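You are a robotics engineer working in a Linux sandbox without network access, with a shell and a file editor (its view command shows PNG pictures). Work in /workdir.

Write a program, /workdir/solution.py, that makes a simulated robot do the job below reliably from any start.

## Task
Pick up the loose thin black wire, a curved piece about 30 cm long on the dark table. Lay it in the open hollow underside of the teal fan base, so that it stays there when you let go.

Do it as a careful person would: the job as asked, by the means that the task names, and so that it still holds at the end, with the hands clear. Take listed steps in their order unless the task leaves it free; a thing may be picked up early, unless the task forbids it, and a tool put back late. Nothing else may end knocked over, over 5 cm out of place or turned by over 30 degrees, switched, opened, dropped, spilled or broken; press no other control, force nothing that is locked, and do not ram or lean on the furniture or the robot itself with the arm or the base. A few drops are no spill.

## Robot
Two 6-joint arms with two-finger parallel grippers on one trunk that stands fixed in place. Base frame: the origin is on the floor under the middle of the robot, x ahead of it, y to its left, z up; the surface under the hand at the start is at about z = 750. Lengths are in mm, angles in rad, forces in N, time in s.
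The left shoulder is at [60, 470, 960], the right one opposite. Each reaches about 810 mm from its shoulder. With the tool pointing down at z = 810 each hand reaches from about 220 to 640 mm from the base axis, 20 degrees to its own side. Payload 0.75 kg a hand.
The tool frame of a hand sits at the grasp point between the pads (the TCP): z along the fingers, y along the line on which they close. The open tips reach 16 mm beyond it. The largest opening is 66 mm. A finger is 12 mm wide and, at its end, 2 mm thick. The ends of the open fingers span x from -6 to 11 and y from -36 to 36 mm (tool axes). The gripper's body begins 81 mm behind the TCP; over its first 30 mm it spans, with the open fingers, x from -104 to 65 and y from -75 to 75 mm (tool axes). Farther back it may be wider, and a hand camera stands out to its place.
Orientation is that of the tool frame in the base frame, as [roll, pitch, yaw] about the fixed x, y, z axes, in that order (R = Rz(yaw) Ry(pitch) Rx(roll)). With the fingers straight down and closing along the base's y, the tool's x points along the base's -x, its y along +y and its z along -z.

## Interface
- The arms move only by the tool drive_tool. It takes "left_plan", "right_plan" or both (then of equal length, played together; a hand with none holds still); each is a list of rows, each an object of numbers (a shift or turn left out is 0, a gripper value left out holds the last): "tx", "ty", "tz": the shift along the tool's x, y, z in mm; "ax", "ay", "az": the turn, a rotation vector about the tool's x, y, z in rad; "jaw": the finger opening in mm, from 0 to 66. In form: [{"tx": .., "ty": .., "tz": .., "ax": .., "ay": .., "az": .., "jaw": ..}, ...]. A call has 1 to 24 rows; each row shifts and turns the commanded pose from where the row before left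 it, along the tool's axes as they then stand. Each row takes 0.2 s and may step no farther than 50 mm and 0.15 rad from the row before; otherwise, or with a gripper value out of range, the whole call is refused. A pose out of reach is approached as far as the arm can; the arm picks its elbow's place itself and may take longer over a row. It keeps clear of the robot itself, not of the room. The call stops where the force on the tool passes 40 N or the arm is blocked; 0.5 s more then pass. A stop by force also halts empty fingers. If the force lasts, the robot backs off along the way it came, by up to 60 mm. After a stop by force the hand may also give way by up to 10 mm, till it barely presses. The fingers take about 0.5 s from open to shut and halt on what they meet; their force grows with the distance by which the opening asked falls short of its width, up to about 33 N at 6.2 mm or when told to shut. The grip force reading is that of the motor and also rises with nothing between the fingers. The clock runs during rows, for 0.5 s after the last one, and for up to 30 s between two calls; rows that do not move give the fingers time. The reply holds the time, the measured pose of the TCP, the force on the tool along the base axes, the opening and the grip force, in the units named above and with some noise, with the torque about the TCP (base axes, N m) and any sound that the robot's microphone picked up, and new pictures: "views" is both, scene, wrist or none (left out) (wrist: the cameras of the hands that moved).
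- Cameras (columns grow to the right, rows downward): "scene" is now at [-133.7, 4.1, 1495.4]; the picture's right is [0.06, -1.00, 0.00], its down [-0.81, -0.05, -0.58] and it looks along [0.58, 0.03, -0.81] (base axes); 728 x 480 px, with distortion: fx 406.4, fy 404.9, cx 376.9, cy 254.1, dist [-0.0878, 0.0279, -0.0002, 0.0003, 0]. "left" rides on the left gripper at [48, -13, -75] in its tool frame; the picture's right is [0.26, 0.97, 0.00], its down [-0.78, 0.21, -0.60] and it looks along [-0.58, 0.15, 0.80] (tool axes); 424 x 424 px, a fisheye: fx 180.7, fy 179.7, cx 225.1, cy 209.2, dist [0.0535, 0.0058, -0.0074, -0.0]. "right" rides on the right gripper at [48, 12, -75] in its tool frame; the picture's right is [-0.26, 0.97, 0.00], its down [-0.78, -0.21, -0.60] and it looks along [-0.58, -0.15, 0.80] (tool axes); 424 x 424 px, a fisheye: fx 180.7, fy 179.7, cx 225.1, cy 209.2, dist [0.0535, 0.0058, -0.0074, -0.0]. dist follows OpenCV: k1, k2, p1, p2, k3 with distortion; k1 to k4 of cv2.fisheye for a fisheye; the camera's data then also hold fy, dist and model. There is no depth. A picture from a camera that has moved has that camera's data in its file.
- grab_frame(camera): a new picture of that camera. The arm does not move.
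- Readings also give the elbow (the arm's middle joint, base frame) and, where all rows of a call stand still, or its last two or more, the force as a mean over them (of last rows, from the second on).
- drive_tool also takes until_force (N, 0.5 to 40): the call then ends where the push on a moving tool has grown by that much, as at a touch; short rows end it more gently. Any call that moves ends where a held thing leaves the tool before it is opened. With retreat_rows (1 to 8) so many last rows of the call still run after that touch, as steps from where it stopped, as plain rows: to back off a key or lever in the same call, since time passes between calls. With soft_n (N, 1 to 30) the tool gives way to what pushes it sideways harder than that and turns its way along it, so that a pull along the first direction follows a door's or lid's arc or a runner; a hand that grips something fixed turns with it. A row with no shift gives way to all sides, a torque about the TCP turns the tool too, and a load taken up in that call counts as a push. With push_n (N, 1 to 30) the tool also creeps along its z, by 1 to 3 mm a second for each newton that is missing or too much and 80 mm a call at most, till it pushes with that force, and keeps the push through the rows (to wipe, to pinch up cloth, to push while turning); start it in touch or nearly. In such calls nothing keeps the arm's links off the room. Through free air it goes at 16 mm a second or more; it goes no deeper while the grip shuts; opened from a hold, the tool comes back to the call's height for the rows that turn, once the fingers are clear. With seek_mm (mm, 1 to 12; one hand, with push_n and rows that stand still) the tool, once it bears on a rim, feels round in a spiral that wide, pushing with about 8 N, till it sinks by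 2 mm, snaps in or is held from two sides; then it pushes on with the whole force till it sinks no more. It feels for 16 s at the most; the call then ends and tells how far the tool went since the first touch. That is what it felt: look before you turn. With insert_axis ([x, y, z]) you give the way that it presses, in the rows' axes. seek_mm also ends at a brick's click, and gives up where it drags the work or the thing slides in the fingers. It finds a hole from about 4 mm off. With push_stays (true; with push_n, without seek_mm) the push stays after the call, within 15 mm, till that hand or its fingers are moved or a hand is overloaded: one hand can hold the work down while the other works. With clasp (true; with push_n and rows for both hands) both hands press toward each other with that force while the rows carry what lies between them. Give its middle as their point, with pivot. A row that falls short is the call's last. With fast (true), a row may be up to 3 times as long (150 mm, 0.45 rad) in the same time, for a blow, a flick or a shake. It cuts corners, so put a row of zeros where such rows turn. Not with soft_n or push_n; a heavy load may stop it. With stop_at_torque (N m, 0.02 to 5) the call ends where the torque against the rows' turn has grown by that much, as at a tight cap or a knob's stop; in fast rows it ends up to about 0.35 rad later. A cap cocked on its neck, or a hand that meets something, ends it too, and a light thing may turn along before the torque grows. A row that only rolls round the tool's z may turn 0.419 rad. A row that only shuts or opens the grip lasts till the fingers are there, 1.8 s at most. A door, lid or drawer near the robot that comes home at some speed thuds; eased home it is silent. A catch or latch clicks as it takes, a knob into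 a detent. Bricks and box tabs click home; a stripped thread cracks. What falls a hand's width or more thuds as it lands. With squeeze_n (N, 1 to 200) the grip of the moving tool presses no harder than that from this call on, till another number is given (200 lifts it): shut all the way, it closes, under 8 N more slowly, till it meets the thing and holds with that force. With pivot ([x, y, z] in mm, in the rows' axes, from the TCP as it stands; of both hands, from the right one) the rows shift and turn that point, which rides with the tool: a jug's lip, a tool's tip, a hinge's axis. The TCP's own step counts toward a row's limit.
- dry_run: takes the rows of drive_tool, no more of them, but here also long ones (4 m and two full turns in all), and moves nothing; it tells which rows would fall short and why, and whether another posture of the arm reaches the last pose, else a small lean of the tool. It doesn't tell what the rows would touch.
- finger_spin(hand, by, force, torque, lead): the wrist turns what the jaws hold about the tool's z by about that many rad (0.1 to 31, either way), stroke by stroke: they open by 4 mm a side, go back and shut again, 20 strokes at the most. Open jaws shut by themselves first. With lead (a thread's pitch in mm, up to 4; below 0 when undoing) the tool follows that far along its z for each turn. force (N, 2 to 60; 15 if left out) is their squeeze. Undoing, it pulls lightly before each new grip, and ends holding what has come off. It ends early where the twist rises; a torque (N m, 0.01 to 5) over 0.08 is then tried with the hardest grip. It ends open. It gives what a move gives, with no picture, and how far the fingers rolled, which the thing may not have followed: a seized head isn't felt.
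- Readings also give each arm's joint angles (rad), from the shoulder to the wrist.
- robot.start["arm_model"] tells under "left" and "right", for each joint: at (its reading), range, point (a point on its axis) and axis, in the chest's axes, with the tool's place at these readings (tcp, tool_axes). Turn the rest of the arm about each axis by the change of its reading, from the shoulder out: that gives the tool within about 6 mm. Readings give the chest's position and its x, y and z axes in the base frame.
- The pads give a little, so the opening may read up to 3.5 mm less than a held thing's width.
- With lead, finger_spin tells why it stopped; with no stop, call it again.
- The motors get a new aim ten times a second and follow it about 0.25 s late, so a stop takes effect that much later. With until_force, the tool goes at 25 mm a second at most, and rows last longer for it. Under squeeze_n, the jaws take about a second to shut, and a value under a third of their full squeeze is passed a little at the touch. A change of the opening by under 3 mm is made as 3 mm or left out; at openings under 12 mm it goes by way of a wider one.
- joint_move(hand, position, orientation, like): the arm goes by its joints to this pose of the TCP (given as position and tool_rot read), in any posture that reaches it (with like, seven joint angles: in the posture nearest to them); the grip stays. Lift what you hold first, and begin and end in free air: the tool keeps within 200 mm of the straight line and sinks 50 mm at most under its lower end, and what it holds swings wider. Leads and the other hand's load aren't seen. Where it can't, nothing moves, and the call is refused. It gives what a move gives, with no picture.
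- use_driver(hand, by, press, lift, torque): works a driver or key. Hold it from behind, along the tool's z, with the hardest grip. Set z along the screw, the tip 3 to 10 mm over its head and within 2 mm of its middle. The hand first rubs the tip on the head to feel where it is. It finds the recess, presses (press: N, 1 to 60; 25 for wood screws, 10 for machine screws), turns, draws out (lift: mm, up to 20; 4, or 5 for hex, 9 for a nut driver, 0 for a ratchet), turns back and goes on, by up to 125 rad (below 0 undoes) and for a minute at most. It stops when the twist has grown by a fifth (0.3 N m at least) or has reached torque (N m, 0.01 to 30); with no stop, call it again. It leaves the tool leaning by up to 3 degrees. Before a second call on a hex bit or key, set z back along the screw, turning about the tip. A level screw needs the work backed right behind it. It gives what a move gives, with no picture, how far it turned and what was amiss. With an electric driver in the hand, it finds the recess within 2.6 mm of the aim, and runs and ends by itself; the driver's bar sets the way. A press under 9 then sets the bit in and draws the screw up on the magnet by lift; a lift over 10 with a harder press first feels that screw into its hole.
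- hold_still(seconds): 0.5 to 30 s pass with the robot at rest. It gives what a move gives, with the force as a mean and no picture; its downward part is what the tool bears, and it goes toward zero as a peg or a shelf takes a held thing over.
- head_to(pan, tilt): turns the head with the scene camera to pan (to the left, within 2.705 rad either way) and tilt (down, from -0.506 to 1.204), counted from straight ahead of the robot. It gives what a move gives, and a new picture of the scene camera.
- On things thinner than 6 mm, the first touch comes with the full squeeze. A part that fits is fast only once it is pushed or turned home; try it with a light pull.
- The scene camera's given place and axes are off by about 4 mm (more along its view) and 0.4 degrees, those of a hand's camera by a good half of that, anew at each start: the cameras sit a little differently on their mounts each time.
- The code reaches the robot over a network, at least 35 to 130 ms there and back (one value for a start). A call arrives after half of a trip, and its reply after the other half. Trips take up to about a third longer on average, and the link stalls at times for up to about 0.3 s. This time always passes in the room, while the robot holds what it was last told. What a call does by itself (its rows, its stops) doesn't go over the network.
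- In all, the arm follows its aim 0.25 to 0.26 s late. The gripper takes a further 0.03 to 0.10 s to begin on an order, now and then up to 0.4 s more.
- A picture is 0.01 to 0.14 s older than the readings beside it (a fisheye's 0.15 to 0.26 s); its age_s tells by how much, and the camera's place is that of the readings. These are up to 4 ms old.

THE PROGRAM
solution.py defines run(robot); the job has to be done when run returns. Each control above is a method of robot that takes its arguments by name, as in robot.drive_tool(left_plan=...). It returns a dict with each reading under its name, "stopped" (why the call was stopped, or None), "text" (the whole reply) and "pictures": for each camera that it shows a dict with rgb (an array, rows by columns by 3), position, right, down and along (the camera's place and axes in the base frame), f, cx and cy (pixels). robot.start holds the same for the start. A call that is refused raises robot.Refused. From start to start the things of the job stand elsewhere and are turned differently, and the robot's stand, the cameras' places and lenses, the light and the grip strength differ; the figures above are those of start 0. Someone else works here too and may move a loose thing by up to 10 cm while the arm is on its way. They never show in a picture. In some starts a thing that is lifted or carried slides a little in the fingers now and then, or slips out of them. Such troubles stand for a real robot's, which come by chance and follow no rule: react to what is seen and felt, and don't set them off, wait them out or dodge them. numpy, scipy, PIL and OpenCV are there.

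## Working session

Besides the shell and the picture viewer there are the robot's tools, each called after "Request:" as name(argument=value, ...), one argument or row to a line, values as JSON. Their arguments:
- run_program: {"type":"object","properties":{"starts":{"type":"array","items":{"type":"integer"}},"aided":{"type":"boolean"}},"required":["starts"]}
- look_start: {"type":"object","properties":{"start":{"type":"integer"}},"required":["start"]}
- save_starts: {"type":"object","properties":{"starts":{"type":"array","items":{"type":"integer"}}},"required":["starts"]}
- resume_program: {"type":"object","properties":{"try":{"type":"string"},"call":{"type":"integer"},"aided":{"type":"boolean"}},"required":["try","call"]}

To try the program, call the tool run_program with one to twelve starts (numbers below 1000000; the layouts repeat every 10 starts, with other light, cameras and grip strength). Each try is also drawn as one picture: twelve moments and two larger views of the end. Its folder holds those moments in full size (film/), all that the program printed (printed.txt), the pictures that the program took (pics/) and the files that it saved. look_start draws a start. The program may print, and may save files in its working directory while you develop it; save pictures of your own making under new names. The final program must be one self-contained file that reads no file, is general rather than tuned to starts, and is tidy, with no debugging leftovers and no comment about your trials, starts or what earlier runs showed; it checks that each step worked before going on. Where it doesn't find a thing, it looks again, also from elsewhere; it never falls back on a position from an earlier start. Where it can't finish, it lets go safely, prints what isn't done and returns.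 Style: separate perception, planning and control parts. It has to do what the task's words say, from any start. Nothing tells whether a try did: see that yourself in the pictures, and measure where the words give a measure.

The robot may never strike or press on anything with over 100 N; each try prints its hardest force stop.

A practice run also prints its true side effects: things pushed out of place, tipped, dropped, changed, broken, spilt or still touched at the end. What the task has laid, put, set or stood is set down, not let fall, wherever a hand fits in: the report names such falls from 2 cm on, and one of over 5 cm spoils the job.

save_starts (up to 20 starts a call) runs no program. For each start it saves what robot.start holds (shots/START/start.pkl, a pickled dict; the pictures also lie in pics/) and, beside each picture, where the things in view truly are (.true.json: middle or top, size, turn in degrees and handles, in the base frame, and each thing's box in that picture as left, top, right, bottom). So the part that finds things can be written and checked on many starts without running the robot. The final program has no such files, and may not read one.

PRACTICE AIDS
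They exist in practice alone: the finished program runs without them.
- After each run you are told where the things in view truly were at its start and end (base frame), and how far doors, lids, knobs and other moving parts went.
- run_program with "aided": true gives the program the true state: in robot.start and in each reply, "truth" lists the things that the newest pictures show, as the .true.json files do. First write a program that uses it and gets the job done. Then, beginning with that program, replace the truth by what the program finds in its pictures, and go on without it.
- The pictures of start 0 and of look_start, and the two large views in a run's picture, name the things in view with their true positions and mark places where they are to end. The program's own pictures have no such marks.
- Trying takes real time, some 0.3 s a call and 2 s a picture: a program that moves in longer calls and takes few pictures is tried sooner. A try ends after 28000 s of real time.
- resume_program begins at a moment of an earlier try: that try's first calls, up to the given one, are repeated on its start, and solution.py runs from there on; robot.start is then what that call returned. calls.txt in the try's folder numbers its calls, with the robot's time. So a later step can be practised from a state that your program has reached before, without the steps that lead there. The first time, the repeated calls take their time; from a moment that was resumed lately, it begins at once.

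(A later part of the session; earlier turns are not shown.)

```bash
cd /workdir; ls; ls src; wc -l src/*.py solution.py; cat src/e_plan.py
```

```text
__pycache__
pics
runs
shots
solution.py
src
start0
tmp
a_head.py
b_percept.py
c_wire.py
d_more.py
e_plan.py
f_control.py
g_job.py
   115 src/a_head.py
   208 src/b_percept.py
   228 src/c_wire.py
    23 src/d_more.py
   320 src/e_plan.py
   207 src/f_control.py
   284 src/g_job.py
  1368 solution.py
  2753 total
# ======================================================================================
# Planning
# ======================================================================================
# A pose is a row of six numbers: the fingertips' place, the horizontal vector by which the hand
# leans from upright (its length is the angle), and the hand's yaw. Paths run straight between poses.

FINGERS_DOWN = np.diag([-1.0, 1.0, -1.0])


def leaning(lean):
    return Rotation.from_rotvec(np.column_stack([-lean[:, 1], lean[:, 0], np.zeros(len(lean))]))


def tool_frames(poses):
    """The TCPs and the tool axes (as columns) of these poses."""
    poses = np.atleast_2d(poses)
    axes = (leaning(poses[:, 3:5]) * Rotation.from_rotvec(poses[:, 5:] * UP)).as_matrix() @ FINGERS_DOWN
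    return poses[:, :3] - TIP * axes[:, :, 2], axes


def between(first, last, count):
    """count poses after first, up to last; the new axis comes before the last one."""
    share = np.arange(1, count + 1)[:, None] / count
    return first[..., None, :] * (1 - share) + last[..., None, :] * share


class Kinematics:
    """One arm: a turning shoulder, two links and a spherical wrist."""

    def __init__(self, start, hand):
        model = start["arm_model"][hand]
        points = np.array(model["point"], float)
        upper = points[3] - points[1]
        self.shoulder = points[1] + start["chest position"]
        self.upper = np.linalg.norm(upper)
        self.fore = np.linalg.norm(points[5] - points[3])
        self.hand = np.linalg.norm(np.array(model["tcp"]) - points[5])
        slope = np.arctan2(np.cross(UP, upper) @ model["axis"][1], upper[2])
        self.steepest = model["range"][1][1] + slope - model["at"][1]
        self.most_bend, self.most_roll = model["range"][5][1], model["range"][6][1]

    def solve(self, tcp, axes):
        wrist = tcp - self.hand * axes[:, :, 2]
        x, y, z = (wrist - self.shoulder).T
        heading, span = np.arctan2(y, x), np.sqrt(x * x + y * y + z * z)
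        slope = np.arctan2(np.hypot(x, y), z) - np.arccos(np.clip(
            (self.upper ** 2 + span ** 2 - self.fore ** 2) / (2 * self.upper * span), -1, 1))
        elbow = self.shoulder + self.upper * np.column_stack(
            [np.sin(slope) * np.cos(heading), np.sin(slope) * np.sin(heading), np.cos(slope)])
        fore = unit(wrist - elbow)
        level = np.column_stack([-np.sin(heading), np.cos(heading), np.zeros(len(heading))])
        hinge = unit(np.cross(fore, axes[:, :, 2]))

        def angle(a, b, about):
            return np.arctan2(np.sum(np.cross(a, b) * about, 1), np.sum(a * b, 1))

        return dict(wrist=wrist, elbow=elbow, heading=heading, span=span, slope=slope,
                    twist=angle(level, hinge, fore), bend=angle(fore, axes[:, :, 2], hinge),
                    roll=angle(hinge, axes[:, :, 1], axes[:, :, 2]))

    def strain(self, poses):
        """By how much (roughly in mm) each pose lies outside what the arm reaches with ease.
        Near full stretch the joints' friction reads as a large force, so that is left out."""
        arm = self.solve(*tool_frames(poses))
        wound = np.abs(arm["heading"] - np.atleast_2d(poses)[:, 5])
        excess = [arm["span"] - (self.upper + self.fore - 32.0), 170.0 - arm["span"],
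                  300.0 * (arm["slope"] - (self.steepest - 0.08)),
                  100.0 * (arm["bend"] - (self.most_bend - 0.3)), 100.0 * (0.25 - arm["bend"]),
                  100.0 * (np.abs(arm["twist"]) - 1.2),
                  100.0 * (np.maximum(np.abs(arm["roll"]), wound) - (self.most_roll - 0.25))]
        return np.maximum(excess, 0.0).sum(0)

    def stretch(self, poses):
        """By how much the arm is longer than it need be to move smoothly."""
        return np.maximum(self.solve(*tool_frames(poses))["span"] - 0.89 * (self.upper + self.fore), 0.0)

    def pose_of(self, tcp, axes):
        back = -axes[:, 2]
        lean = unit(back[:2]) * np.arccos(np.clip(back[2], -1, 1))
        upright = leaning(lean[None]).as_matrix()[0].T @ axes @ FINGERS_DOWN
        arm = self.solve(tcp[None], axes[None])
        wound = arm["heading"][0] - arm["roll"][0]
        yaw = wound + wrapped(np.arctan2(upright[1, 0], upright[0, 0]) - wound)
        return np.array([*(tcp + TIP * axes[:, 2]), *lean, yaw])

    def heading_to(self, place):
        return np.arctan2(place[1] - self.shoulder[1], place[0] - self.shoulder[0])


def wrapped(angle):
    return (angle + np.pi) % (2.0 * np.pi) - np.pi


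class Clearance:
    """How far the hand keeps from the fan base."""
    CELL, HALF = 4.0, 240.0

    def __init__(self):
        surface = [grid(*(np.arange(low, high, 3.0) for low, high in SWITCH))]
        tray = tray_rings(300)
        for rings in (np.concatenate([tray, tray[-1:] * [0, 0, 1]]), neck_rings(100)):
            surface += [between(a, b, 40).reshape(-1, 3) for a, b in zip(rings[:-1], rings[1:])] + [rings[0]]
        free = np.ones((int(2 * self.HALF / self.CELL) + 1,) * 3, bool)
        free[self.cells(np.vstack(surface))] = False
        self.field = (ndimage.distance_transform_edt(free) * self.CELL).astype(np.float32)
        skins = []
        for box, spare in HAND:
            points = grid(*(np.linspace(low, high, int((high - low) / 18.0) + 2) for low, high in box))
            skin = points[((points == box[:, 0]) | (points == box[:, 1])).any(1)]
            skins.append(np.column_stack([skin, np.full(len(skin), spare)]))
        self.skin, self.spare = np.vstack(skins)[:, :3], np.vstack(skins)[:, 3]

    def cells(self, local):
        index = np.rint((np.clip(local, -self.HALF, self.HALF) + self.HALF) / self.CELL).astype(int)
        return index[..., 0], index[..., 1], index[..., 2]

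    def of_points(self, base, points):
        return self.field[self.cells(base.local(points))]

    def hand_points(self, poses):
        tcp, axes = tool_frames(poses)
        return tcp[:, None] + self.skin @ axes.transpose(0, 2, 1)

    def of_hand(self, base, kinematics, poses):
        arm = kinematics.solve(*tool_frames(poses))
        forearm = self.of_points(base, between(arm["elbow"], arm["wrist"], 8)).min(1) - 45.0
        return np.minimum((self.of_points(base, self.hand_points(poses)) + self.spare).min(1), forearm)


def minimise(cost, centre, spread, rounds=14, count=160):
    """Cross-entropy search. cost takes rows of unknowns; returns the best row and its cost."""
    random = np.random.default_rng(0)
    rows = np.vstack([centre, centre + spread * random.standard_normal((2 * count, len(centre)))])
    for _ in range(rounds):
        costs = cost(rows)
        best = rows[np.argsort(costs)[:count // 8]]
        scatter = 1.8 * np.cov(best.T) + np.diag((0.01 * np.asarray(spread)) ** 2)
        rows = np.vstack([best, random.multivariate_normal(best.mean(0), scatter, count)])
    return best[0], costs.min()


# The fingertips' way into the hollow: places (ahead of the fan base's middle, to its left, above
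# the table), each with the slack by which it may give way to reach and clearance. The heights
# grow by the given share of the length that hangs from the fingers.
LAY_STOPS = np.array([
    [[64.0, 0.0, 150.0], [14.0, 5.0, 4.0]],      # the hanging wire has passed over the rim
    [[70.0, 0.0, 55.0], [3.0, 3.0, 2.0]],        # its ends hang just above the hollow's floor
    [[68.0, 0.0, 66.0], [6.0, 6.0, 4.0]],        # they have settled behind the switch
    [[64.0, 0.0, 66.0], [10.0, 10.0, 4.5]]])     # the whole wire lies in the hollow
# A hand that cannot get behind the switch comes straight down over the trough in front of it.
# Ends that caught behind the switch would tip the rest of the wire out over the low rim.
TROUGH_STOPS = np.array([
    LAY_STOPS[0],
    [[100.0, 0.0, 55.0], [3.0, 3.0, 2.0]],
    [[111.0, 0.0, 62.0], [2.0, 4.0, 4.0]],
    [[98.0, 0.0, 66.0], [3.0, 8.0, 4.5]]])
HANG_SHARES = np.array([1.0, 1.0, 0.5, 0.0])
SWITCH_FRONT = 101.0
OVER_HOLLOW = np.array([120.0, 52.0])            # the farthest that a stop may give way

# hang: the longer length of wire from the fingers; tail: 1 if the shorter one leaves them in the
# direction of the hand's yaw, else -1.
Grip = namedtuple("Grip", "pose hang tail")


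class LayPlan(namedtuple("LayPlan", "poses clearance strain cost")):
    def is_safe(self):
        return self.clearance >= 15.0 and self.strain <= 10.0


def plan_lay(base, kinematics, clearance, hang, tail):
    """The poses that lower the hanging wire into the hollow, with the hand leaning and turned
    so that it keeps clear of the rim and within the arm's reach."""
    heading = kinematics.heading_to(base.spot(*LAY_STOPS[-1, 0]))

    def posed(rows):
        return np.column_stack([base.spot(*rows[:, :3].T).T, rows[:, 3:]])

    def measures(ways):
        poses = ways.reshape(-1, 6)
        return (clearance.of_hand(base, kinematics, poses).reshape(len(ways), -1).min(1),
                kinematics.strain(poses).reshape(len(ways), -1).max(1))

    def hazard(ways):
        gap, strain = measures(ways)
        return np.maximum([32.0, 22.0, 18.0] - gap[:, None], 0.0) @ [2.0, 4.0, 30.0] + 10.0 * strain

    def settle(stops, stop, yaw, guess, neighbours, **effort):
        """The best row for one stop, given the rows of the stops next to it."""
        place, slack = stops[stop]
        place = place + hang * HANG_SHARES[stop] * UP

        def cost(rows):
            poses = posed(rows)
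            total = (hazard(poses[:, None]) + np.sum(((rows[:, :3] - place) / slack) ** 2, 1)
                     + 6.0 * np.sum(rows[:, 3:5] ** 2, 1) + 6.0 * (rows[:, 5] - yaw) ** 2
                     + 0.3 * kinematics.stretch(poses)
                     + 20.0 * np.maximum(np.abs(rows[:, :2]) - OVER_HOLLOW, 0.0).sum(1))
            for other in neighbours:
                total += hazard(between(poses, posed(other[None]), 6)[:, :-1])
                total += 20.0 * np.sum((rows[:, 3:] - other[3:]) ** 2, 1)
            return total

        start = np.array([*(place + slack * [1.5, 0.0, 2.5]), *guess])
        return minimise(cost, start, np.array([*2 * slack, 0.3, 0.3, 0.4]), **effort)

    def outward(yaw):
        """A short tail sticks out sideways. It must land neither in the neck nor beyond the low rim."""
        return tail * np.cos(yaw - base.yaw)

    # The fingers close across the tray, so that the wire curls across it too.
    last, ends = len(LAY_STOPS) - 1, []
    for flip in (0.0, np.pi):
        yaw = heading + wrapped(base.yaw + flip - heading)
        stops = LAY_STOPS.copy()
        stops[:, 0, 0] += np.clip(hang - WIRE_LENGTH / 2.0, 0.0, 60.0) * (0.12 - 0.22 * outward(yaw))
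        ends.append((*settle(stops, last, yaw, [0.0, 0.0, yaw], [], rounds=24, count=280), yaw, stops))
    row, total, yaw, stops = min(ends, key=lambda end: end[1])
    if row[0] > SWITCH_FRONT:
        stops = TROUGH_STOPS
        row, total = settle(stops, last, yaw, row[3:], [], rounds=24, count=280)
        total += 40.0 + 30.0 * outward(yaw)
    rows = [row]
    for stop in range(last - 1, -1, -1):
        rows.insert(0, settle(stops, stop, yaw, rows[0][3:], rows[:1])[0])
    for stop in (2, 1, 0):
        rows[stop], least = settle(stops, stop, yaw, rows[stop][3:], rows[max(stop - 1, 0):stop] + [rows[stop + 1]])
        total += least
    poses = posed(np.array(rows))
    gap, strain = measures(between(poses[:-1], poses[1:], 6).reshape(1, -1, 6))
    return LayPlan(poses, gap[0], strain[0], total)


def plan_carry(first, last, hang, base, kinematics, clearance):
    """The poses that bring the hanging wire over the hollow: straight, or round the high rim."""
    ways = [np.array([last])]
    for side in (-185.0, 185.0):
        beside = 0.3 * first + 0.7 * last
        beside[:3] = base.spot(70.0, side, last[2] - TABLE_Z)
        ways.append(np.array([beside, last]))

    def cost(way):
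        poses = between(np.vstack([first, way[:-1]]), way, 24).reshape(-1, 6)
        gap = clearance.of_points(base, poses[:, None, :3] - np.array([[hang], [hang - 40.0]]) * UP).min()
        return (length_of(np.vstack([first, way])[:, :3]) + 30.0 * max(35.0 - gap, 0.0)
                + 20.0 * kinematics.strain(poses).max())

    return min(ways, key=cost)


def course_of(line):
    """The arc length and the direction at each point of a wire's line."""
    arc = np.concatenate([[0.0], np.cumsum(np.linalg.norm(np.diff(line, axis=0), axis=1))])
    along = ndimage.gaussian_filter1d(np.gradient(line, axis=0), 2.0, axis=0, mode="nearest")
    return arc, np.arctan2(along[:, 1], along[:, 0])


def plan_grips(wire, base, kinematics, clearance, tail_costs):
    """Ways to pinch the wire as near its middle as there is room for, the best first."""
    arc, direction = course_of(wire.line)
    unseen = max(WIRE_LENGTH - arc[-1], 0.0)
    grips, costs = [], []
    for index in np.flatnonzero((arc > 8.0) & (arc < arc[-1] - 8.0))[::2]:
        place, along = wire.line[index], direction[index]
        heading = kinematics.heading_to(place)
        hang = max(arc[index], arc[-1] - arc[index]) + unseen
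        for flip in (0.0, np.pi):
            yaw = heading + wrapped(along + flip - heading)
            tail = 1 if (arc[index] > arc[-1] / 2.0) == (flip == 0.0) else -1
            for lean in (0.0, -0.2, 0.2, -0.4, 0.4):      # only along the wire: both tips stay down
                pose = np.array([*place[:2], TABLE_Z, lean * np.cos(along), lean * np.sin(along), yaw])
                grips.append(Grip(pose, hang, tail))
                costs.append(0.5 * hang + 60.0 * abs(lean) + 2.0 * abs(yaw - heading) + tail_costs[tail])
    if not grips:
        return []
    poses = np.array([grip.pose for grip in grips])
    way = np.stack([backed_off(poses, distance) for distance in (0.0, 30.0, 60.0, 110.0, 160.0)], 1).reshape(-1, 6)
    gap = clearance.of_hand(base, kinematics, way).reshape(len(poses), -1).min(1)
    strain = kinematics.strain(way).reshape(len(poses), -1).max(1)
    plate_gap = poses[:, 0] + 60.0 * poses[:, 3] - (kinematics.shoulder[0] + PLATE_AHEAD)
    costs = costs + 3.0 * np.maximum(32.0 - gap, 0.0) + 3.0 * np.maximum(PLATE_ROOM - plate_gap, 0.0) + 5.0 * strain
    return [grips[k] for k in np.argsort(costs) if gap[k] > 18.0 and strain[k] < 12.0]


def corrected(poses, offset, kinematics):
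    """The poses to command so that a hand which stands off its readings truly takes these."""
    shift, turn = offset
    return [kinematics.pose_of(pose[:3] - shift - TIP * axes[:, 2], axes)
            for pose, axes in zip(poses, turn.T @ tool_frames(poses)[1])]


def backed_off(poses, distance):
    """The poses drawn back along the fingers."""
    result = np.array(poses, float)
    result[..., :3] -= distance * tool_frames(poses)[1][:, :, 2].reshape(result[..., :3].shape)
    return result


def plan_survey(points, eye, base, kinematics, clearance, tried):
    """A pose from which the hand's camera sees these points of the table past its fingers,
    unlike the poses tried already. eye is that camera's view in tool axes."""
    middle = 0.5 * (points.min(0) + points.max(0))
    heading = kinematics.heading_to(middle)
    poses = np.array([[middle[0] + ahead * np.cos(yaw), middle[1] + ahead * np.sin(yaw), TABLE_Z + height,
                       lean * np.cos(yaw), lean * np.sin(yaw), yaw]
                      for yaw in heading + np.linspace(-2.4, 2.4, 25) for ahead in np.arange(-40.0, 161.0, 25.0)
                      for height in (140.0, 180.0, 220.0, 260.0) for lean in (0.0, 0.3)])
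    tcp, axes = tool_frames(poses)
    seen = (points[None, ::3] - tcp[:, None]) @ axes
    margin = eye.sample(ndimage.distance_transform_edt(np.pad(eye.clear, 1))[1:-1, 1:-1], eye.project(seen))
    plate_gap = poses[:, 0] - (kinematics.shoulder[0] + PLATE_AHEAD)
    costs = (6.0 * np.maximum(32.0 - margin, 0.0).mean(1) + 0.1 * np.linalg.norm(seen - eye.position, axis=2).mean(1)
             + 3.0 * np.abs(poses[:, 5] - heading) + 10.0 * np.linalg.norm(poses[:, 3:5], axis=1)
             + 5.0 * kinematics.strain(poses) + np.maximum(PLATE_ROOM - plate_gap, 0.0)
             + 5.0 * np.maximum(55.0 - clearance.of_hand(base, kinematics, poses), 0.0))
    for pose in tried:
        costs += 25.0 * np.maximum(0.7 - np.abs(poses[:, 5] - pose[5]), 0.0)
    return poses[costs.argmin()]
```

```bash
cd /workdir; cat src/g_job.py
```

```text
ATTEMPTS = 7
TABLE_CORNERS = (170.0, -700.0), (760.0, 700.0)
TABLE_PLACES = [(430.0, 100.0), (430.0, -250.0), (430.0, 420.0), (620.0, 0.0)]      # where the head looks
NEAR_PLACES = [(300.0, 200.0), (300.0, -50.0), (320.0, 420.0), (500.0, 330.0), (480.0, -80.0)]   # and a hand


class Job:
    """Finds, picks up and lays in the wire, and checks each of these steps."""

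    def __init__(self, robot):
        self.rig = Rig(robot)
        self.clearance = Clearance()
        self.arm = self.base = self.tail_costs = None
        self.grip = None            # how the wire is pinched, while the fingers hold it
        self.way_out = []           # the poses by which the hand came into a narrow place
        self.trail = None           # where the wire has lain or may have fallen
        self.blanks = []            # where the fingers found no wire

    def do(self):
        trouble = None
        for _ in range(ATTEMPTS):
            try:
                self.withdraw()
                self.find_base()
                if self.grip is None:
                    self.choose_arm()
                    self.pick_up(self.find_wire())
                self.lay_in()
                self.inspect()
                return
            except Setback as setback:
                trouble = setback
                print(f"Trying again: {setback}.")
                if isinstance(setback, Slip) and self.grip is not None:
                    self.grip, self.trail = None, resample(np.array([self.grip.pose, self.arm.pose()])[:, :3], 40.0)
        raise NotDone(trouble)

    # ---- Looking ---------------------------------------------------------------------

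    def find_base(self):
        for arm in self.rig.arms.values():
            if arm is self.arm and self.grip is not None:
                arm.park(self.grip.hang + 170.0)
            else:
                arm.park()
        for place in TABLE_PLACES:
            self.rig.face(place)
            self.base = find_base(self.rig.look("scene"))
            if self.base is not None:
                return
        raise NotDone("the fan base is not to be seen")

    def base_has_moved(self, view):
        """Whether a picture of the head camera speaks against the fan base's known pose."""
        if not faces_base(view, self.base):
            return False
        seen, match = track_base(view, self.base)
        return match < 0.6 or np.abs(seen.place(RIM) - self.base.place(RIM)).max() > 15.0

    def choose_arm(self):
        """Take the arm on the fan base's side, or the other one if that cannot reach into it."""
        for arm in sorted(self.rig.arms.values(), key=lambda arm: -self.base.y * arm.kinematics.shoulder[1]):
            plans = {tail: plan_lay(self.base, arm.kinematics, self.clearance, 0.62 * WIRE_LENGTH, tail)
                     for tail in (1, -1)}
            if any(plan.is_safe() for plan in plans.values()):
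                least = min(plan.cost for plan in plans.values())
                self.arm = arm
                self.tail_costs = {tail: min(plan.cost - least, 25.0) for tail, plan in plans.items()}
                return
        raise NotDone("no hand can reach into the fan base's hollow")

    def strands_in(self, camera, low, high, cell):
        view = self.rig.look(camera)
        for part in (TRAY, NECK):
            view.hide(self.base.place(part))
        return view, list(filter(self.may_be_wire, wires_on_table(view, low, high, cell)))

    def may_be_wire(self, wire):
        """Seams and the rims of other things show like short pieces of the wire, so these count
        only near where it has been."""
        near = self.trail is None or distance_to(wire, self.trail) < 120.0
        return wire.worth > 200.0 or near and all(distance_to(wire, [blank]) > 12.0 for blank in self.blanks)

    def courses(self):
        """Points of the table that are worth a look with the hand's camera, the likeliest first."""
        for place in TABLE_PLACES:
            self.arm.park()
            self.rig.face(place)
            course = likely_course(*self.strands_in("scene", *TABLE_CORNERS, 1.8))
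            if course is not None:
                yield course
        for x, y, *_ in NEAR_PLACES if self.trail is None else resample(self.trail, 130.0):
            yield grid(x + np.linspace(-70, 70, 5), y + np.linspace(-90, 90, 5), [TABLE_Z])

    def find_wire(self):
        """Search till the wire is plain to see. A crumpled one may show only in pieces: then the
        likeliest piece will do."""
        pieces = []
        for course in self.courses():
            pieces += self.trace(course)
            plain = list(filter(is_plain, pieces))
            if plain:
                return max(plain, key=lambda wire: length_of(wire.line))
        if not pieces:
            raise NotDone("the wire is not to be seen on the table")
        return max(pieces, key=likeness)

    def trace(self, course):
        """Follow up a course with the hand's camera, till the whole wire is seen.
        Returns the strands that are like it."""
        pieces, tried = [], []
        while course is not None and len(tried) < 4:
            tried.append(plan_survey(course, self.arm.eye, self.base, self.arm.kinematics, self.clearance, tried))
            self.arm.travel(tried[-1], jaw=66.0)
            middle = course.mean(0)
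            view, wires = self.strands_in(self.arm.hand, middle - 280.0, middle + 280.0, 1.2)
            wires.sort(key=likeness, reverse=True)
            pieces += [wire for wire in wires if likeness(wire) > 2.2 and wire.worth > 40.0]
            course = likely_course(view, wires)
            if any(is_plain(wire) and length_of(wire.line) > 0.9 * WIRE_LENGTH for wire in pieces):
                break
        return pieces

    # ---- Picking up ------------------------------------------------------------------

    def choose_grip(self, wire):
        grips = plan_grips(wire, self.base, self.arm.kinematics, self.clearance, self.tail_costs)
        for grip in grips[:60:3]:
            deeper = grip.pose - [4.0, 0.0, 6.0, 0.0, 0.0, 0.0]
            if self.arm.can_pass([self.arm.at_height(TRAVEL_HEIGHT, grip.pose), backed_off(deeper, 110.0), deeper]):
                return grip
        self.blanks.append(wire.line[len(wire.line) // 2])
        raise Setback("the hand finds no room to grip the wire")

    def pick_up(self, wire):
        arm = self.arm
        self.trail = wire.line
        grip = self.choose_grip(wire)
        pose = grip.pose.copy()
        arm.travel(backed_off(pose, 150.0), jaw=SIGHT_OPENING)
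        if self.base_has_moved(self.rig.look("scene")):
            raise Setback("the fan base has been moved")
        self.way_out = [backed_off(pose, 150.0)]
        for distance, cell in ((60.0, 0.9), (20.0, 0.7), (20.0, 0.7), (20.0, 0.7)):
            arm.move(backed_off(pose, distance), step=15.0, within=6.0)
            shift = wire_shift(self.rig.look(arm.hand), wire, pose[:3], 85.0, cell)
            if shift is None:
                raise Setback("the wire is not where it was seen")
            wire = wire._replace(line=wire.line + shift)
            pose[:3] += shift
            if distance < 30.0 and self.lift_off(pose):
                break
        else:
            self.blanks.append(pose[:3])
            raise Setback("the fingers get no hold of the wire")
        self.grip = grip._replace(pose=pose)
        arm.move(backed_off(pose, 70.0), step=10.0)
        self.way_out = []
        arm.move(arm.at_height(grip.hang + 140.0), step=25.0)
        view = self.rig.look("scene")
        squeeze = arm.squeeze()
        if squeeze < EMPTY or squeeze > SHUT and wire_shift(view, wire, wire.line.mean(0), 200.0, 1.8) is not None:
            raise Slip("the wire stayed behind")
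        if self.base_has_moved(view):
            raise Setback("the fan base has been moved")

    def lift_off(self, pose):
        """Pinch the wire and lift it a little. If it is not held firmly, end open above it."""
        arm = self.arm
        arm.move(backed_off(pose, 12.0), step=8.0, within=4.0, jaw=TOUCH_OPENING)
        if not arm.touch_table():
            self.blanks.append(pose[:3])
            raise Setback("the fingertips do not get down to the table")
        pinched = arm.pinch()
        with suppress(Slip):
            arm.move(backed_off(pose, 28.0), step=6.0, within=12.0)
            if pinched and arm.squeeze() > 0.8 * FIRM:
                return True
        arm.move(backed_off(pose, 12.0), step=8.0, within=6.0)
        arm.open_to(SIGHT_OPENING)
        return False

    # ---- Laying in -------------------------------------------------------------------

    def lay_in(self):
        arm, kinematics = self.arm, self.arm.kinematics
        plan = plan_lay(self.base, kinematics, self.clearance, self.grip.hang, self.grip.tail)
        if not plan.is_safe():
            raise Setback("the hand cannot reach into the hollow")
        for pose in plan_carry(arm.pose(), plan.poses[0], self.grip.hang, self.base, kinematics, self.clearance):
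            arm.move(pose, step=22.0, turn=0.09, stops=1)
        way = self.approach(plan.poses)
        for _ in range(6):
            if self.set_down(way):
                return
            arm.shut()          # a squeeze lets the wire spring off the pad that it clings to
            way = way[-4:]
        raise NotDone("the wire clings to a finger")

    def approach(self, stops):
        """Come down over the hollow till the hand's camera has confirmed where it is.
        Returns the rest of the way, corrected for how the hand truly stands."""
        arm, kinematics = self.arm, self.arm.kinematics
        self.way_out = [stops[0]]
        offset = hand_offset(self.sight(), self.base, arm.pose()[:3])
        way = between(stops[1:-1], stops[2:], 3).reshape(-1, 6)
        pose = stops[1] if offset is None else corrected(stops[1:2], offset, kinematics)[0]
        for k, gap in enumerate(self.clearance.of_hand(self.base, kinematics, way[:3])):
            arm.move(pose, step=12.0, turn=0.05, within=10.0)
            self.way_out.append(pose)
            view = self.sight()
            offset = hand_offset(view, self.base, arm.pose()[:3])
            if offset is not None:
                return corrected(way[k:], offset, kinematics)
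            if gap < 55.0 or faces_base(view, self.base):
                break
            pose = way[k]
        raise Setback("the fan base is not where it was seen")

    def sight(self):
        """A view from the hand, with a check that the fingers still hold the wire."""
        view = self.rig.look(self.arm.hand)
        if self.arm.squeeze() < EMPTY and self.arm.strand_at_tips(view.rgb.mean(2)) < 0.15:
            raise Slip("the wire slipped out of the fingers")
        return view

    def set_down(self, way):
        """Lower the wire along these poses, let go and come up a little. Returns whether the wire
        has left the fingers: one that clings to a finger moves with it as they open wider."""
        arm, depth = self.arm, len(self.way_out) + len(way) - 4
        with suppress(Slip):
            for pose in way:
                arm.move(pose, step=6.0, turn=0.03, within=9.0)
                self.way_out.append(pose)
        arm.open_to(RELEASE_OPENING)
        self.grip = None
        self.withdraw(depth)
        before = self.rig.look(arm.hand)
        arm.open_to(50.0)
        return arm.strand_at_tips(darkened(before, self.rig.look(arm.hand))) < 0.105

    def inspect(self):
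        """Get clear, and check from the hand and from the head that none of the wire has come out
        over the rim."""
        middle = self.base.spot(60.0, 0.0, 0.0)
        self.trail = self.base.place(RIM)
        wires = self.strands_in(self.arm.hand, middle - 240.0, middle + 240.0, 1.2)[1]
        self.withdraw()
        self.arm.park()
        wires += self.strands_in("scene", middle - 300.0, middle + 300.0, 1.8)[1]
        for wire in filter(is_plain, wires):
            if distance_to(wire, self.base.place(RIM)) < 45.0:
                self.trail = wire.line
                raise Setback("the wire has not stayed in the hollow")

    # ---- Getting clear ---------------------------------------------------------------

    def withdraw(self, left=0):
        """Leave a narrow place by the way in, till so many of its poses are left."""
        while len(self.way_out) > left:
            self.arm.move(self.way_out[-1], step=8.0, turn=0.04, within=12.0, stops=3)
            self.way_out.pop()

    def give_up(self):
        """Get clear, and put back on the table what the fingers still hold."""
        self.withdraw()
        if self.grip is not None:
            arm, grip = self.arm, self.grip
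            arm.move(arm.at_height(grip.hang + 150.0), stops=2)
            arm.move(arm.at_height(grip.hang + 150.0, grip.pose), step=22.0, stops=2)
            arm.move(backed_off(grip.pose, 18.0), step=12.0, within=8.0, stops=1)
            arm.open_to(SIGHT_OPENING)
        if self.arm is not None:
            self.arm.park()


def run(robot):
    job = Job(robot)
    try:
        job.do()
    except (NotDone, robot.Refused) as reason:
        print(f"Not done: the wire is not known to lie in the fan base, because {reason}.")
        with suppress(Setback, NotDone, robot.Refused):
            job.give_up()
```

```bash
cd /workdir; cat src/a_head.py src/b_percept.py
```

```text
"""Pick up the loose black wire and lay it in the hollow underside of the teal fan base.

The file has four parts: shapes, perception, planning and control.
Lengths are in mm and angles in rad, in the robot's base frame unless said otherwise.
"""
from collections import namedtuple
from contextlib import suppress
from itertools import combinations, product

import cv2
import numpy as np
from scipy import ndimage, sparse
from scipy.optimize import least_squares
from scipy.sparse import csgraph
from scipy.spatial import cKDTree
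from scipy.spatial.transform import Rotation

# ======================================================================================
# Shapes
# ======================================================================================

TABLE_Z = 750.0
WIRE_LENGTH = 330.0
TIP = 16.0                   # how far the fingertips reach beyond the TCP
UP = np.array([0.0, 0.0, 1.0])

# The fan base rests on the end of its neck and on the low wall of its tray. Its own axes:
# X runs down the slope of the tray, Y across it, Z out of the hollow.
BASE_TILT = np.radians(44.0)
BASE_MIDDLE_Z = TABLE_Z + 35.0
RIM_Z = 87.5
FLOOR_Z = 44.0


def unit(v):
    return v / (np.linalg.norm(v, axis=-1, keepdims=True) + 1e-12)


def outline(half_x, half_y, z, count, x=0.0, squareness=2.0, bulge=0.0):
    """A closed curve at height z: an ellipse, or a rounded rectangle with bulging sides."""
    angle = np.linspace(0.0, 2.0 * np.pi, count, endpoint=False)
    c, s = np.cos(angle), np.sin(angle)
    r = (np.abs(c) ** squareness + np.abs(s) ** squareness) ** (-1.0 / squareness)
    c, s = c * r, s * r
    return np.column_stack([x + half_x * c * (1.0 - bulge * s * s),
                            half_y * s * (1.0 - bulge * c * c), np.full(count, z)])


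def grid(xs, ys, zs):
    return np.stack(np.meshgrid(xs, ys, zs, indexing="ij"), -1).reshape(-1, 3).astype(float)


def tray_rings(count):
    """The tray's wall as rings, from the rim down to the floor."""
    return np.array([outline(119, 95, RIM_Z, count, squareness=12, bulge=0.075),
                     outline(114, 87, 71, count, squareness=10, bulge=0.075),
                     outline(107, 78, 55, count, squareness=8, bulge=0.06),
                     outline(92, 61, FLOOR_Z, count, squareness=2.6)])


def neck_rings(count):
    return np.array([outline(46, 36, 52, count, x=-46), outline(21, 17, -64, count, x=-42),
                     outline(8, 11, -84, count, x=-40)])


RIM = tray_rings(96)[0]
TRAY = np.vstack([RIM, *tray_rings(48)[1:]])
NECK = np.vstack(neck_rings(20))
SWITCH = np.array([[45, 75], [-53, 53], [FLOOR_Z, 71]], float)      # the speed switch in the hollow

# The hand with its fingers nearly shut, as boxes in tool axes. Each comes with the part of the
# usual clearance that it can do without, since the pose is known best at the fingertips.
HAND = [(np.array(box, float), spare) for box, spare in [
    ([[-6, 8], [-8, 8], [0, TIP]], 12.0),
    ([[-10, 12], [-20, 20], [-22, 0]], 8.0),
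    ([[-16, 18], [-38, 38], [-81, -22]], 4.0),
    ([[-26, 26], [-75, 75], [-108, -76]], 0.0),      # rail
    ([[-34, 34], [-40, 40], [-108, -81]], 0.0),
    ([[30, 65], [-26, 26], [-92, -68]], 0.0),        # camera
    ([[-106, -30], [-24, 24], [-140, -86]], 0.0),    # bracket
    ([[-32, 32], [-32, 32], [-220, -108]], 0.0)]]    # wrist

# The plate that carries the arms overhangs the table: its front and top, from a shoulder.
PLATE_AHEAD = 121.0
PLATE_BELOW = 127.0
PLATE_ROOM = 64.0            # how far ahead of it an upright hand can reach the table


def finger_bodies(opening):
    """The corners of the two fingers in tool axes, with a small margin."""
    for side in (-1.0, 1.0):
        inner = opening / 2.0 - 1.5
        yield np.vstack([grid([-6, 9], side * np.array([inner, inner + 6]), [TIP + 1.5]),
                         grid([-17, 19], side * np.array([inner, inner + 39]), [-26, -81])])


class Base(namedtuple("Base", "x y yaw")):
    """Where the fan base lies. Its hollow faces upward and toward yaw."""

    def place(self, points):
        """From the fan base's own axes to the base frame."""
        turn = Rotation.from_euler("yz", [BASE_TILT, self.yaw]).as_matrix()
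        return np.asarray(points, float) @ turn.T + [self.x, self.y, BASE_MIDDLE_Z]

    def local(self, points):
        """From the base frame to the fan base's own axes."""
        turn = Rotation.from_euler("yz", [BASE_TILT, self.yaw]).as_matrix()
        return (np.asarray(points, float) - [self.x, self.y, BASE_MIDDLE_Z]) @ turn

    def spot(self, ahead, left, height):
        """The point so far ahead of its middle, to its left, and above the table."""
        c, s = np.cos(self.yaw), np.sin(self.yaw)
        return np.array([self.x + c * ahead - s * left, self.y + s * ahead + c * left, TABLE_Z + height])


# ======================================================================================
# Perception
# ======================================================================================

class View:
    """One picture with the pose and the lens of its camera."""

    def __init__(self, picture):
        self.rgb = np.asarray(picture["rgb"], np.float32)
        self.position = np.array(picture["position"], float)
        self.axes = np.array([picture["right"], picture["down"], picture["along"]], float)
        self.focal = np.array([picture["f"], picture.get("fy", picture["f"])], float)
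        self.centre = np.array([picture["cx"], picture["cy"]], float)
        self.dist = np.concatenate([np.asarray(picture.get("dist", []), float), np.zeros(5)])
        self.fisheye = picture.get("model") == "fisheye"
        self.clear = np.ones(self.rgb.shape[:2], np.uint8)     # 0 where the room is hidden
        if self.fisheye:
            self.clear[:] = 0
            cv2.circle(self.clear, tuple(int(c) for c in self.centre), int(1.13 * self.focal[0]), 1, -1)
        red, green, blue = cv2.split(cv2.GaussianBlur(self.rgb, (0, 0), 0.7))
        cyan = np.minimum(green, blue)
        self.teal = (cyan - red) / (cyan + 20.0)

    def project(self, points):
        x, y, z = np.moveaxis((np.asarray(points, float) - self.position) @ self.axes.T, -1, 0)
        k = self.dist
        if self.fisheye:
            r = np.hypot(x, y) + 1e-9
            angle = np.minimum(np.arctan2(r, z), 1.7)
            a2 = angle * angle
            scale = angle * (1 + a2 * (k[0] + a2 * (k[1] + a2 * (k[2] + a2 * k[3])))) / r
            u, v = x * scale, y * scale
        else:
            a, b = x / np.maximum(z, 1.0), y / np.maximum(z, 1.0)
            r2 = np.minimum(a * a + b * b, 2.5)
            gain = 1 + r2 * (k[0] + r2 * (k[1] + r2 * k[4]))
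            u = a * gain + 2 * k[2] * a * b + k[3] * (r2 + 2 * a * a)
            v = b * gain + k[2] * (r2 + 2 * b * b) + 2 * k[3] * a * b
        return np.stack([u, v], -1) * self.focal + self.centre

    def on_level(self, pixel, z):
        """The point at height z that shows at this pixel."""
        ray = np.append((pixel - self.centre) / self.focal, 1.0) @ self.axes
        guess = self.position + ray * (z - self.position[2]) / min(ray[2], -0.05)
        fit = least_squares(lambda xy: self.project([*xy, z]) - pixel, guess[:2])
        return np.append(fit.x, z)

    @staticmethod
    def sample(image, pixels):
        return ndimage.map_coordinates(image, [pixels[..., 1], pixels[..., 0]], order=1)

    def shows(self, points):
        return self.sample(self.clear.astype(np.float32), self.project(points)) > 0.99

    def hide(self, corners):
        """Mark what lies behind a convex body as hidden."""
        corners = np.asarray(corners, float)
        share = np.linspace(0.0, 1.0, 5)[:, None, None, None]
        pixels = self.project(share * corners[:, None] + (1 - share) * corners).reshape(-1, 2)
        cv2.fillConvexPoly(self.clear, cv2.convexHull(np.clip(pixels, -4000, 4000).astype(np.int32)), 0)

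    def moved(self, pivot, shift, turn):
        """The same picture with the camera turned about pivot and then shifted."""
        other = object.__new__(View)
        other.__dict__.update(self.__dict__)
        other.position = pivot + turn @ (self.position - pivot) + shift
        other.axes = self.axes @ turn.T
        return other


# ---- The fan base --------------------------------------------------------------------

TEAL = 0.25


def base_contour(view, base, spacing=6.0):
    """Points on the fan base's outline as this camera sees it, and their outward normals
    in the picture. Tray and neck each show as a convex figure."""
    eye = base.local(view.position)
    ahead = unit(np.array([0.0, 0.0, 50.0]) - eye)
    side = unit(np.cross(ahead, [0.3, 1.0, 0.2]))
    frame = np.array([side, np.cross(ahead, side), ahead])

    def flat(points):
        seen = (points - eye) @ frame.T
        return seen[:, :2] / np.maximum(seen[:, 2:], 5.0)

    hulls = [part[cv2.convexHull(flat(part).astype(np.float32) * 1000, returnPoints=False)[:, 0]]
             for part in (TRAY, NECK)]
    points, normals = [], []
    for hull, other in (hulls, hulls[::-1]):
        closed = np.vstack([hull, hull[:1]])
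        loop = resample(closed, spacing)[:-1]
        fence = flat(other)
        edges = np.roll(fence, -1, 0) - fence
        offsets = flat(loop)[:, None] - fence
        sides = edges[:, 0] * offsets[..., 1] - edges[:, 1] * offsets[..., 0]
        free = (sides > 0).any(1) & (sides < 0).any(1)
        pixels = view.project(base.place(loop))
        along = unit(np.roll(pixels, -1, 0) - np.roll(pixels, 1, 0))
        normal = np.column_stack([along[:, 1], -along[:, 0]])
        normal *= np.sign(np.sum((pixels - pixels.mean(0)) * normal))
        points.append(loop[free])
        normals.append(normal[free])
    return np.vstack(points), np.vstack(normals)


def faces_base(view, base):
    """Whether this picture would show most of the fan base's outline."""
    return view.shows(base.place(base_contour(view, base)[0])).mean() > 0.5


def resample(line, spacing):
    """Evenly spaced points along a polyline, both ends included."""
    arc = np.concatenate([[0.0], np.cumsum(np.linalg.norm(np.diff(line, axis=0), axis=1))])
    at = np.linspace(0.0, arc[-1], max(2, int(round(arc[-1] / spacing)) + 1))
    return np.column_stack([np.interp(at, arc, column) for column in line.T])


def fit_contour(posed, start, prior, reaches):
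    """Move the fan base's outline onto the teal edges of a picture.

    posed(x) gives the view and the base for the unknowns x, and prior holds the weights that
    keep each of them near zero. Returns x, the share of the outline that is in view, and the
    share of that which lies on an edge."""
    x = np.array(start, float)
    for reach in reaches:
        view, base = posed(x)
        points, normals = base_contour(view, base)
        pixels = view.project(base.place(points))
        steps = np.arange(-reach - 1.5, reach + 1.6, 0.5)
        lines = pixels[:, None] + steps[:, None] * normals[:, None]
        # Teal is weighed by brightness, so that a blurred edge is found at its middle.
        cover = view.sample(np.maximum(view.teal, 0.0) * (view.rgb[..., 1] + 20.0), lines)
        teal = view.sample(view.teal, lines)
        drop = np.where((teal[:, :-6] > TEAL) & (teal[:, 6:] < 0.75 * teal[:, :-6]),
                        cover[:, :-6] - cover[:, 6:], 0.0)
        edges = lines[np.arange(len(lines)), drop.argmax(1) + 3]
        in_view = view.shows(base.place(points))
        found = in_view & (drop.max(1) > 0) & (view.sample(view.clear.astype(np.float32), edges) > 0.99)
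        if found.sum() < 12:
            return x, in_view.mean(), 0.0

        def misfit(trial):
            trial_view, trial_base = posed(trial)
            offsets = trial_view.project(trial_base.place(points[found])) - edges[found]
            return np.concatenate([np.sum(offsets * normals[found], 1), trial * prior])

        fit = least_squares(misfit, x, loss="soft_l1", f_scale=reach / 6.0, max_nfev=8)
        x = fit.x
    tolerance = 2.5 if view.fisheye else 1.2
    return x, in_view.mean(), np.sum(np.abs(fit.fun[:found.sum()]) < tolerance) / in_view.sum()


def track_base(view, base):
    """Refine a guess of the fan base's pose in a picture of the head camera.
    Returns the pose and the share of its outline that the picture confirms."""
    def posed(x):
        return (view.moved(view.position, x[3] * view.axes[2], np.eye(3)),
                Base(base.x + x[0], base.y + x[1], base.yaw + x[2] / 100.0))

    x, in_view, match = fit_contour(posed, np.zeros(4), np.array([0, 0, 0, 0.3]), (10, 6, 3, 2))
    return posed(x)[1], match if in_view > 0.45 else 0.0


def silhouette(view, base):
    mask = np.zeros(view.clear.shape, np.uint8)
    for part in (TRAY, NECK):
        pixels = np.clip(view.project(base.place(part)), -4000, 4000)
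        cv2.fillConvexPoly(mask, cv2.convexHull(np.round(pixels).astype(np.int32)), 1)
    return mask


def find_base(view):
    """The fan base in a picture of the head camera, or None. Other teal things are told
    from it by their outline."""
    labels, count = ndimage.label(ndimage.binary_fill_holes(view.teal > TEAL))
    best, best_match = None, 0.7
    for label in 1 + np.flatnonzero(np.bincount(labels.ravel(), minlength=count + 1)[1:] > 900):
        blob = labels == label
        rows, columns = np.nonzero(blob)
        pixels = np.column_stack([columns, rows]).astype(np.float32)
        anchors = [pixels.mean(0)]
        if len(pixels) > 5000:      # it may be two things that overlap in the picture
            spread = np.linalg.svd(pixels - anchors[0], full_matrices=False)[2][0]
            half = (pixels - anchors[0]) @ spread > 0
            anchors += [pixels[half].mean(0), pixels[~half].mean(0)]
        for anchor in anchors:
            middle = view.on_level(anchor, BASE_MIDDLE_Z + 40.0)
            guesses = []
            for yaw in np.radians(np.arange(0, 360, 12)):
                guess = Base(middle[0], middle[1], yaw)
                moments = cv2.moments(silhouette(view, guess))
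                if moments["m00"] == 0:
                    continue
                shown = np.array([moments["m10"], moments["m01"]]) / moments["m00"]
                guess = Base(*(2 * middle - view.on_level(shown, middle[2]))[:2], yaw)
                mask = silhouette(view, guess) > 0
                guesses.append((np.sum(mask & blob) / np.sum((mask & (view.clear > 0)) | blob), guess))
            for _, guess in sorted(guesses, reverse=True)[:4]:
                base, match = track_base(view, guess)
                if match > best_match:
                    best, best_match = base, match
            if best_match > 0.9:
                return best
    return best
```

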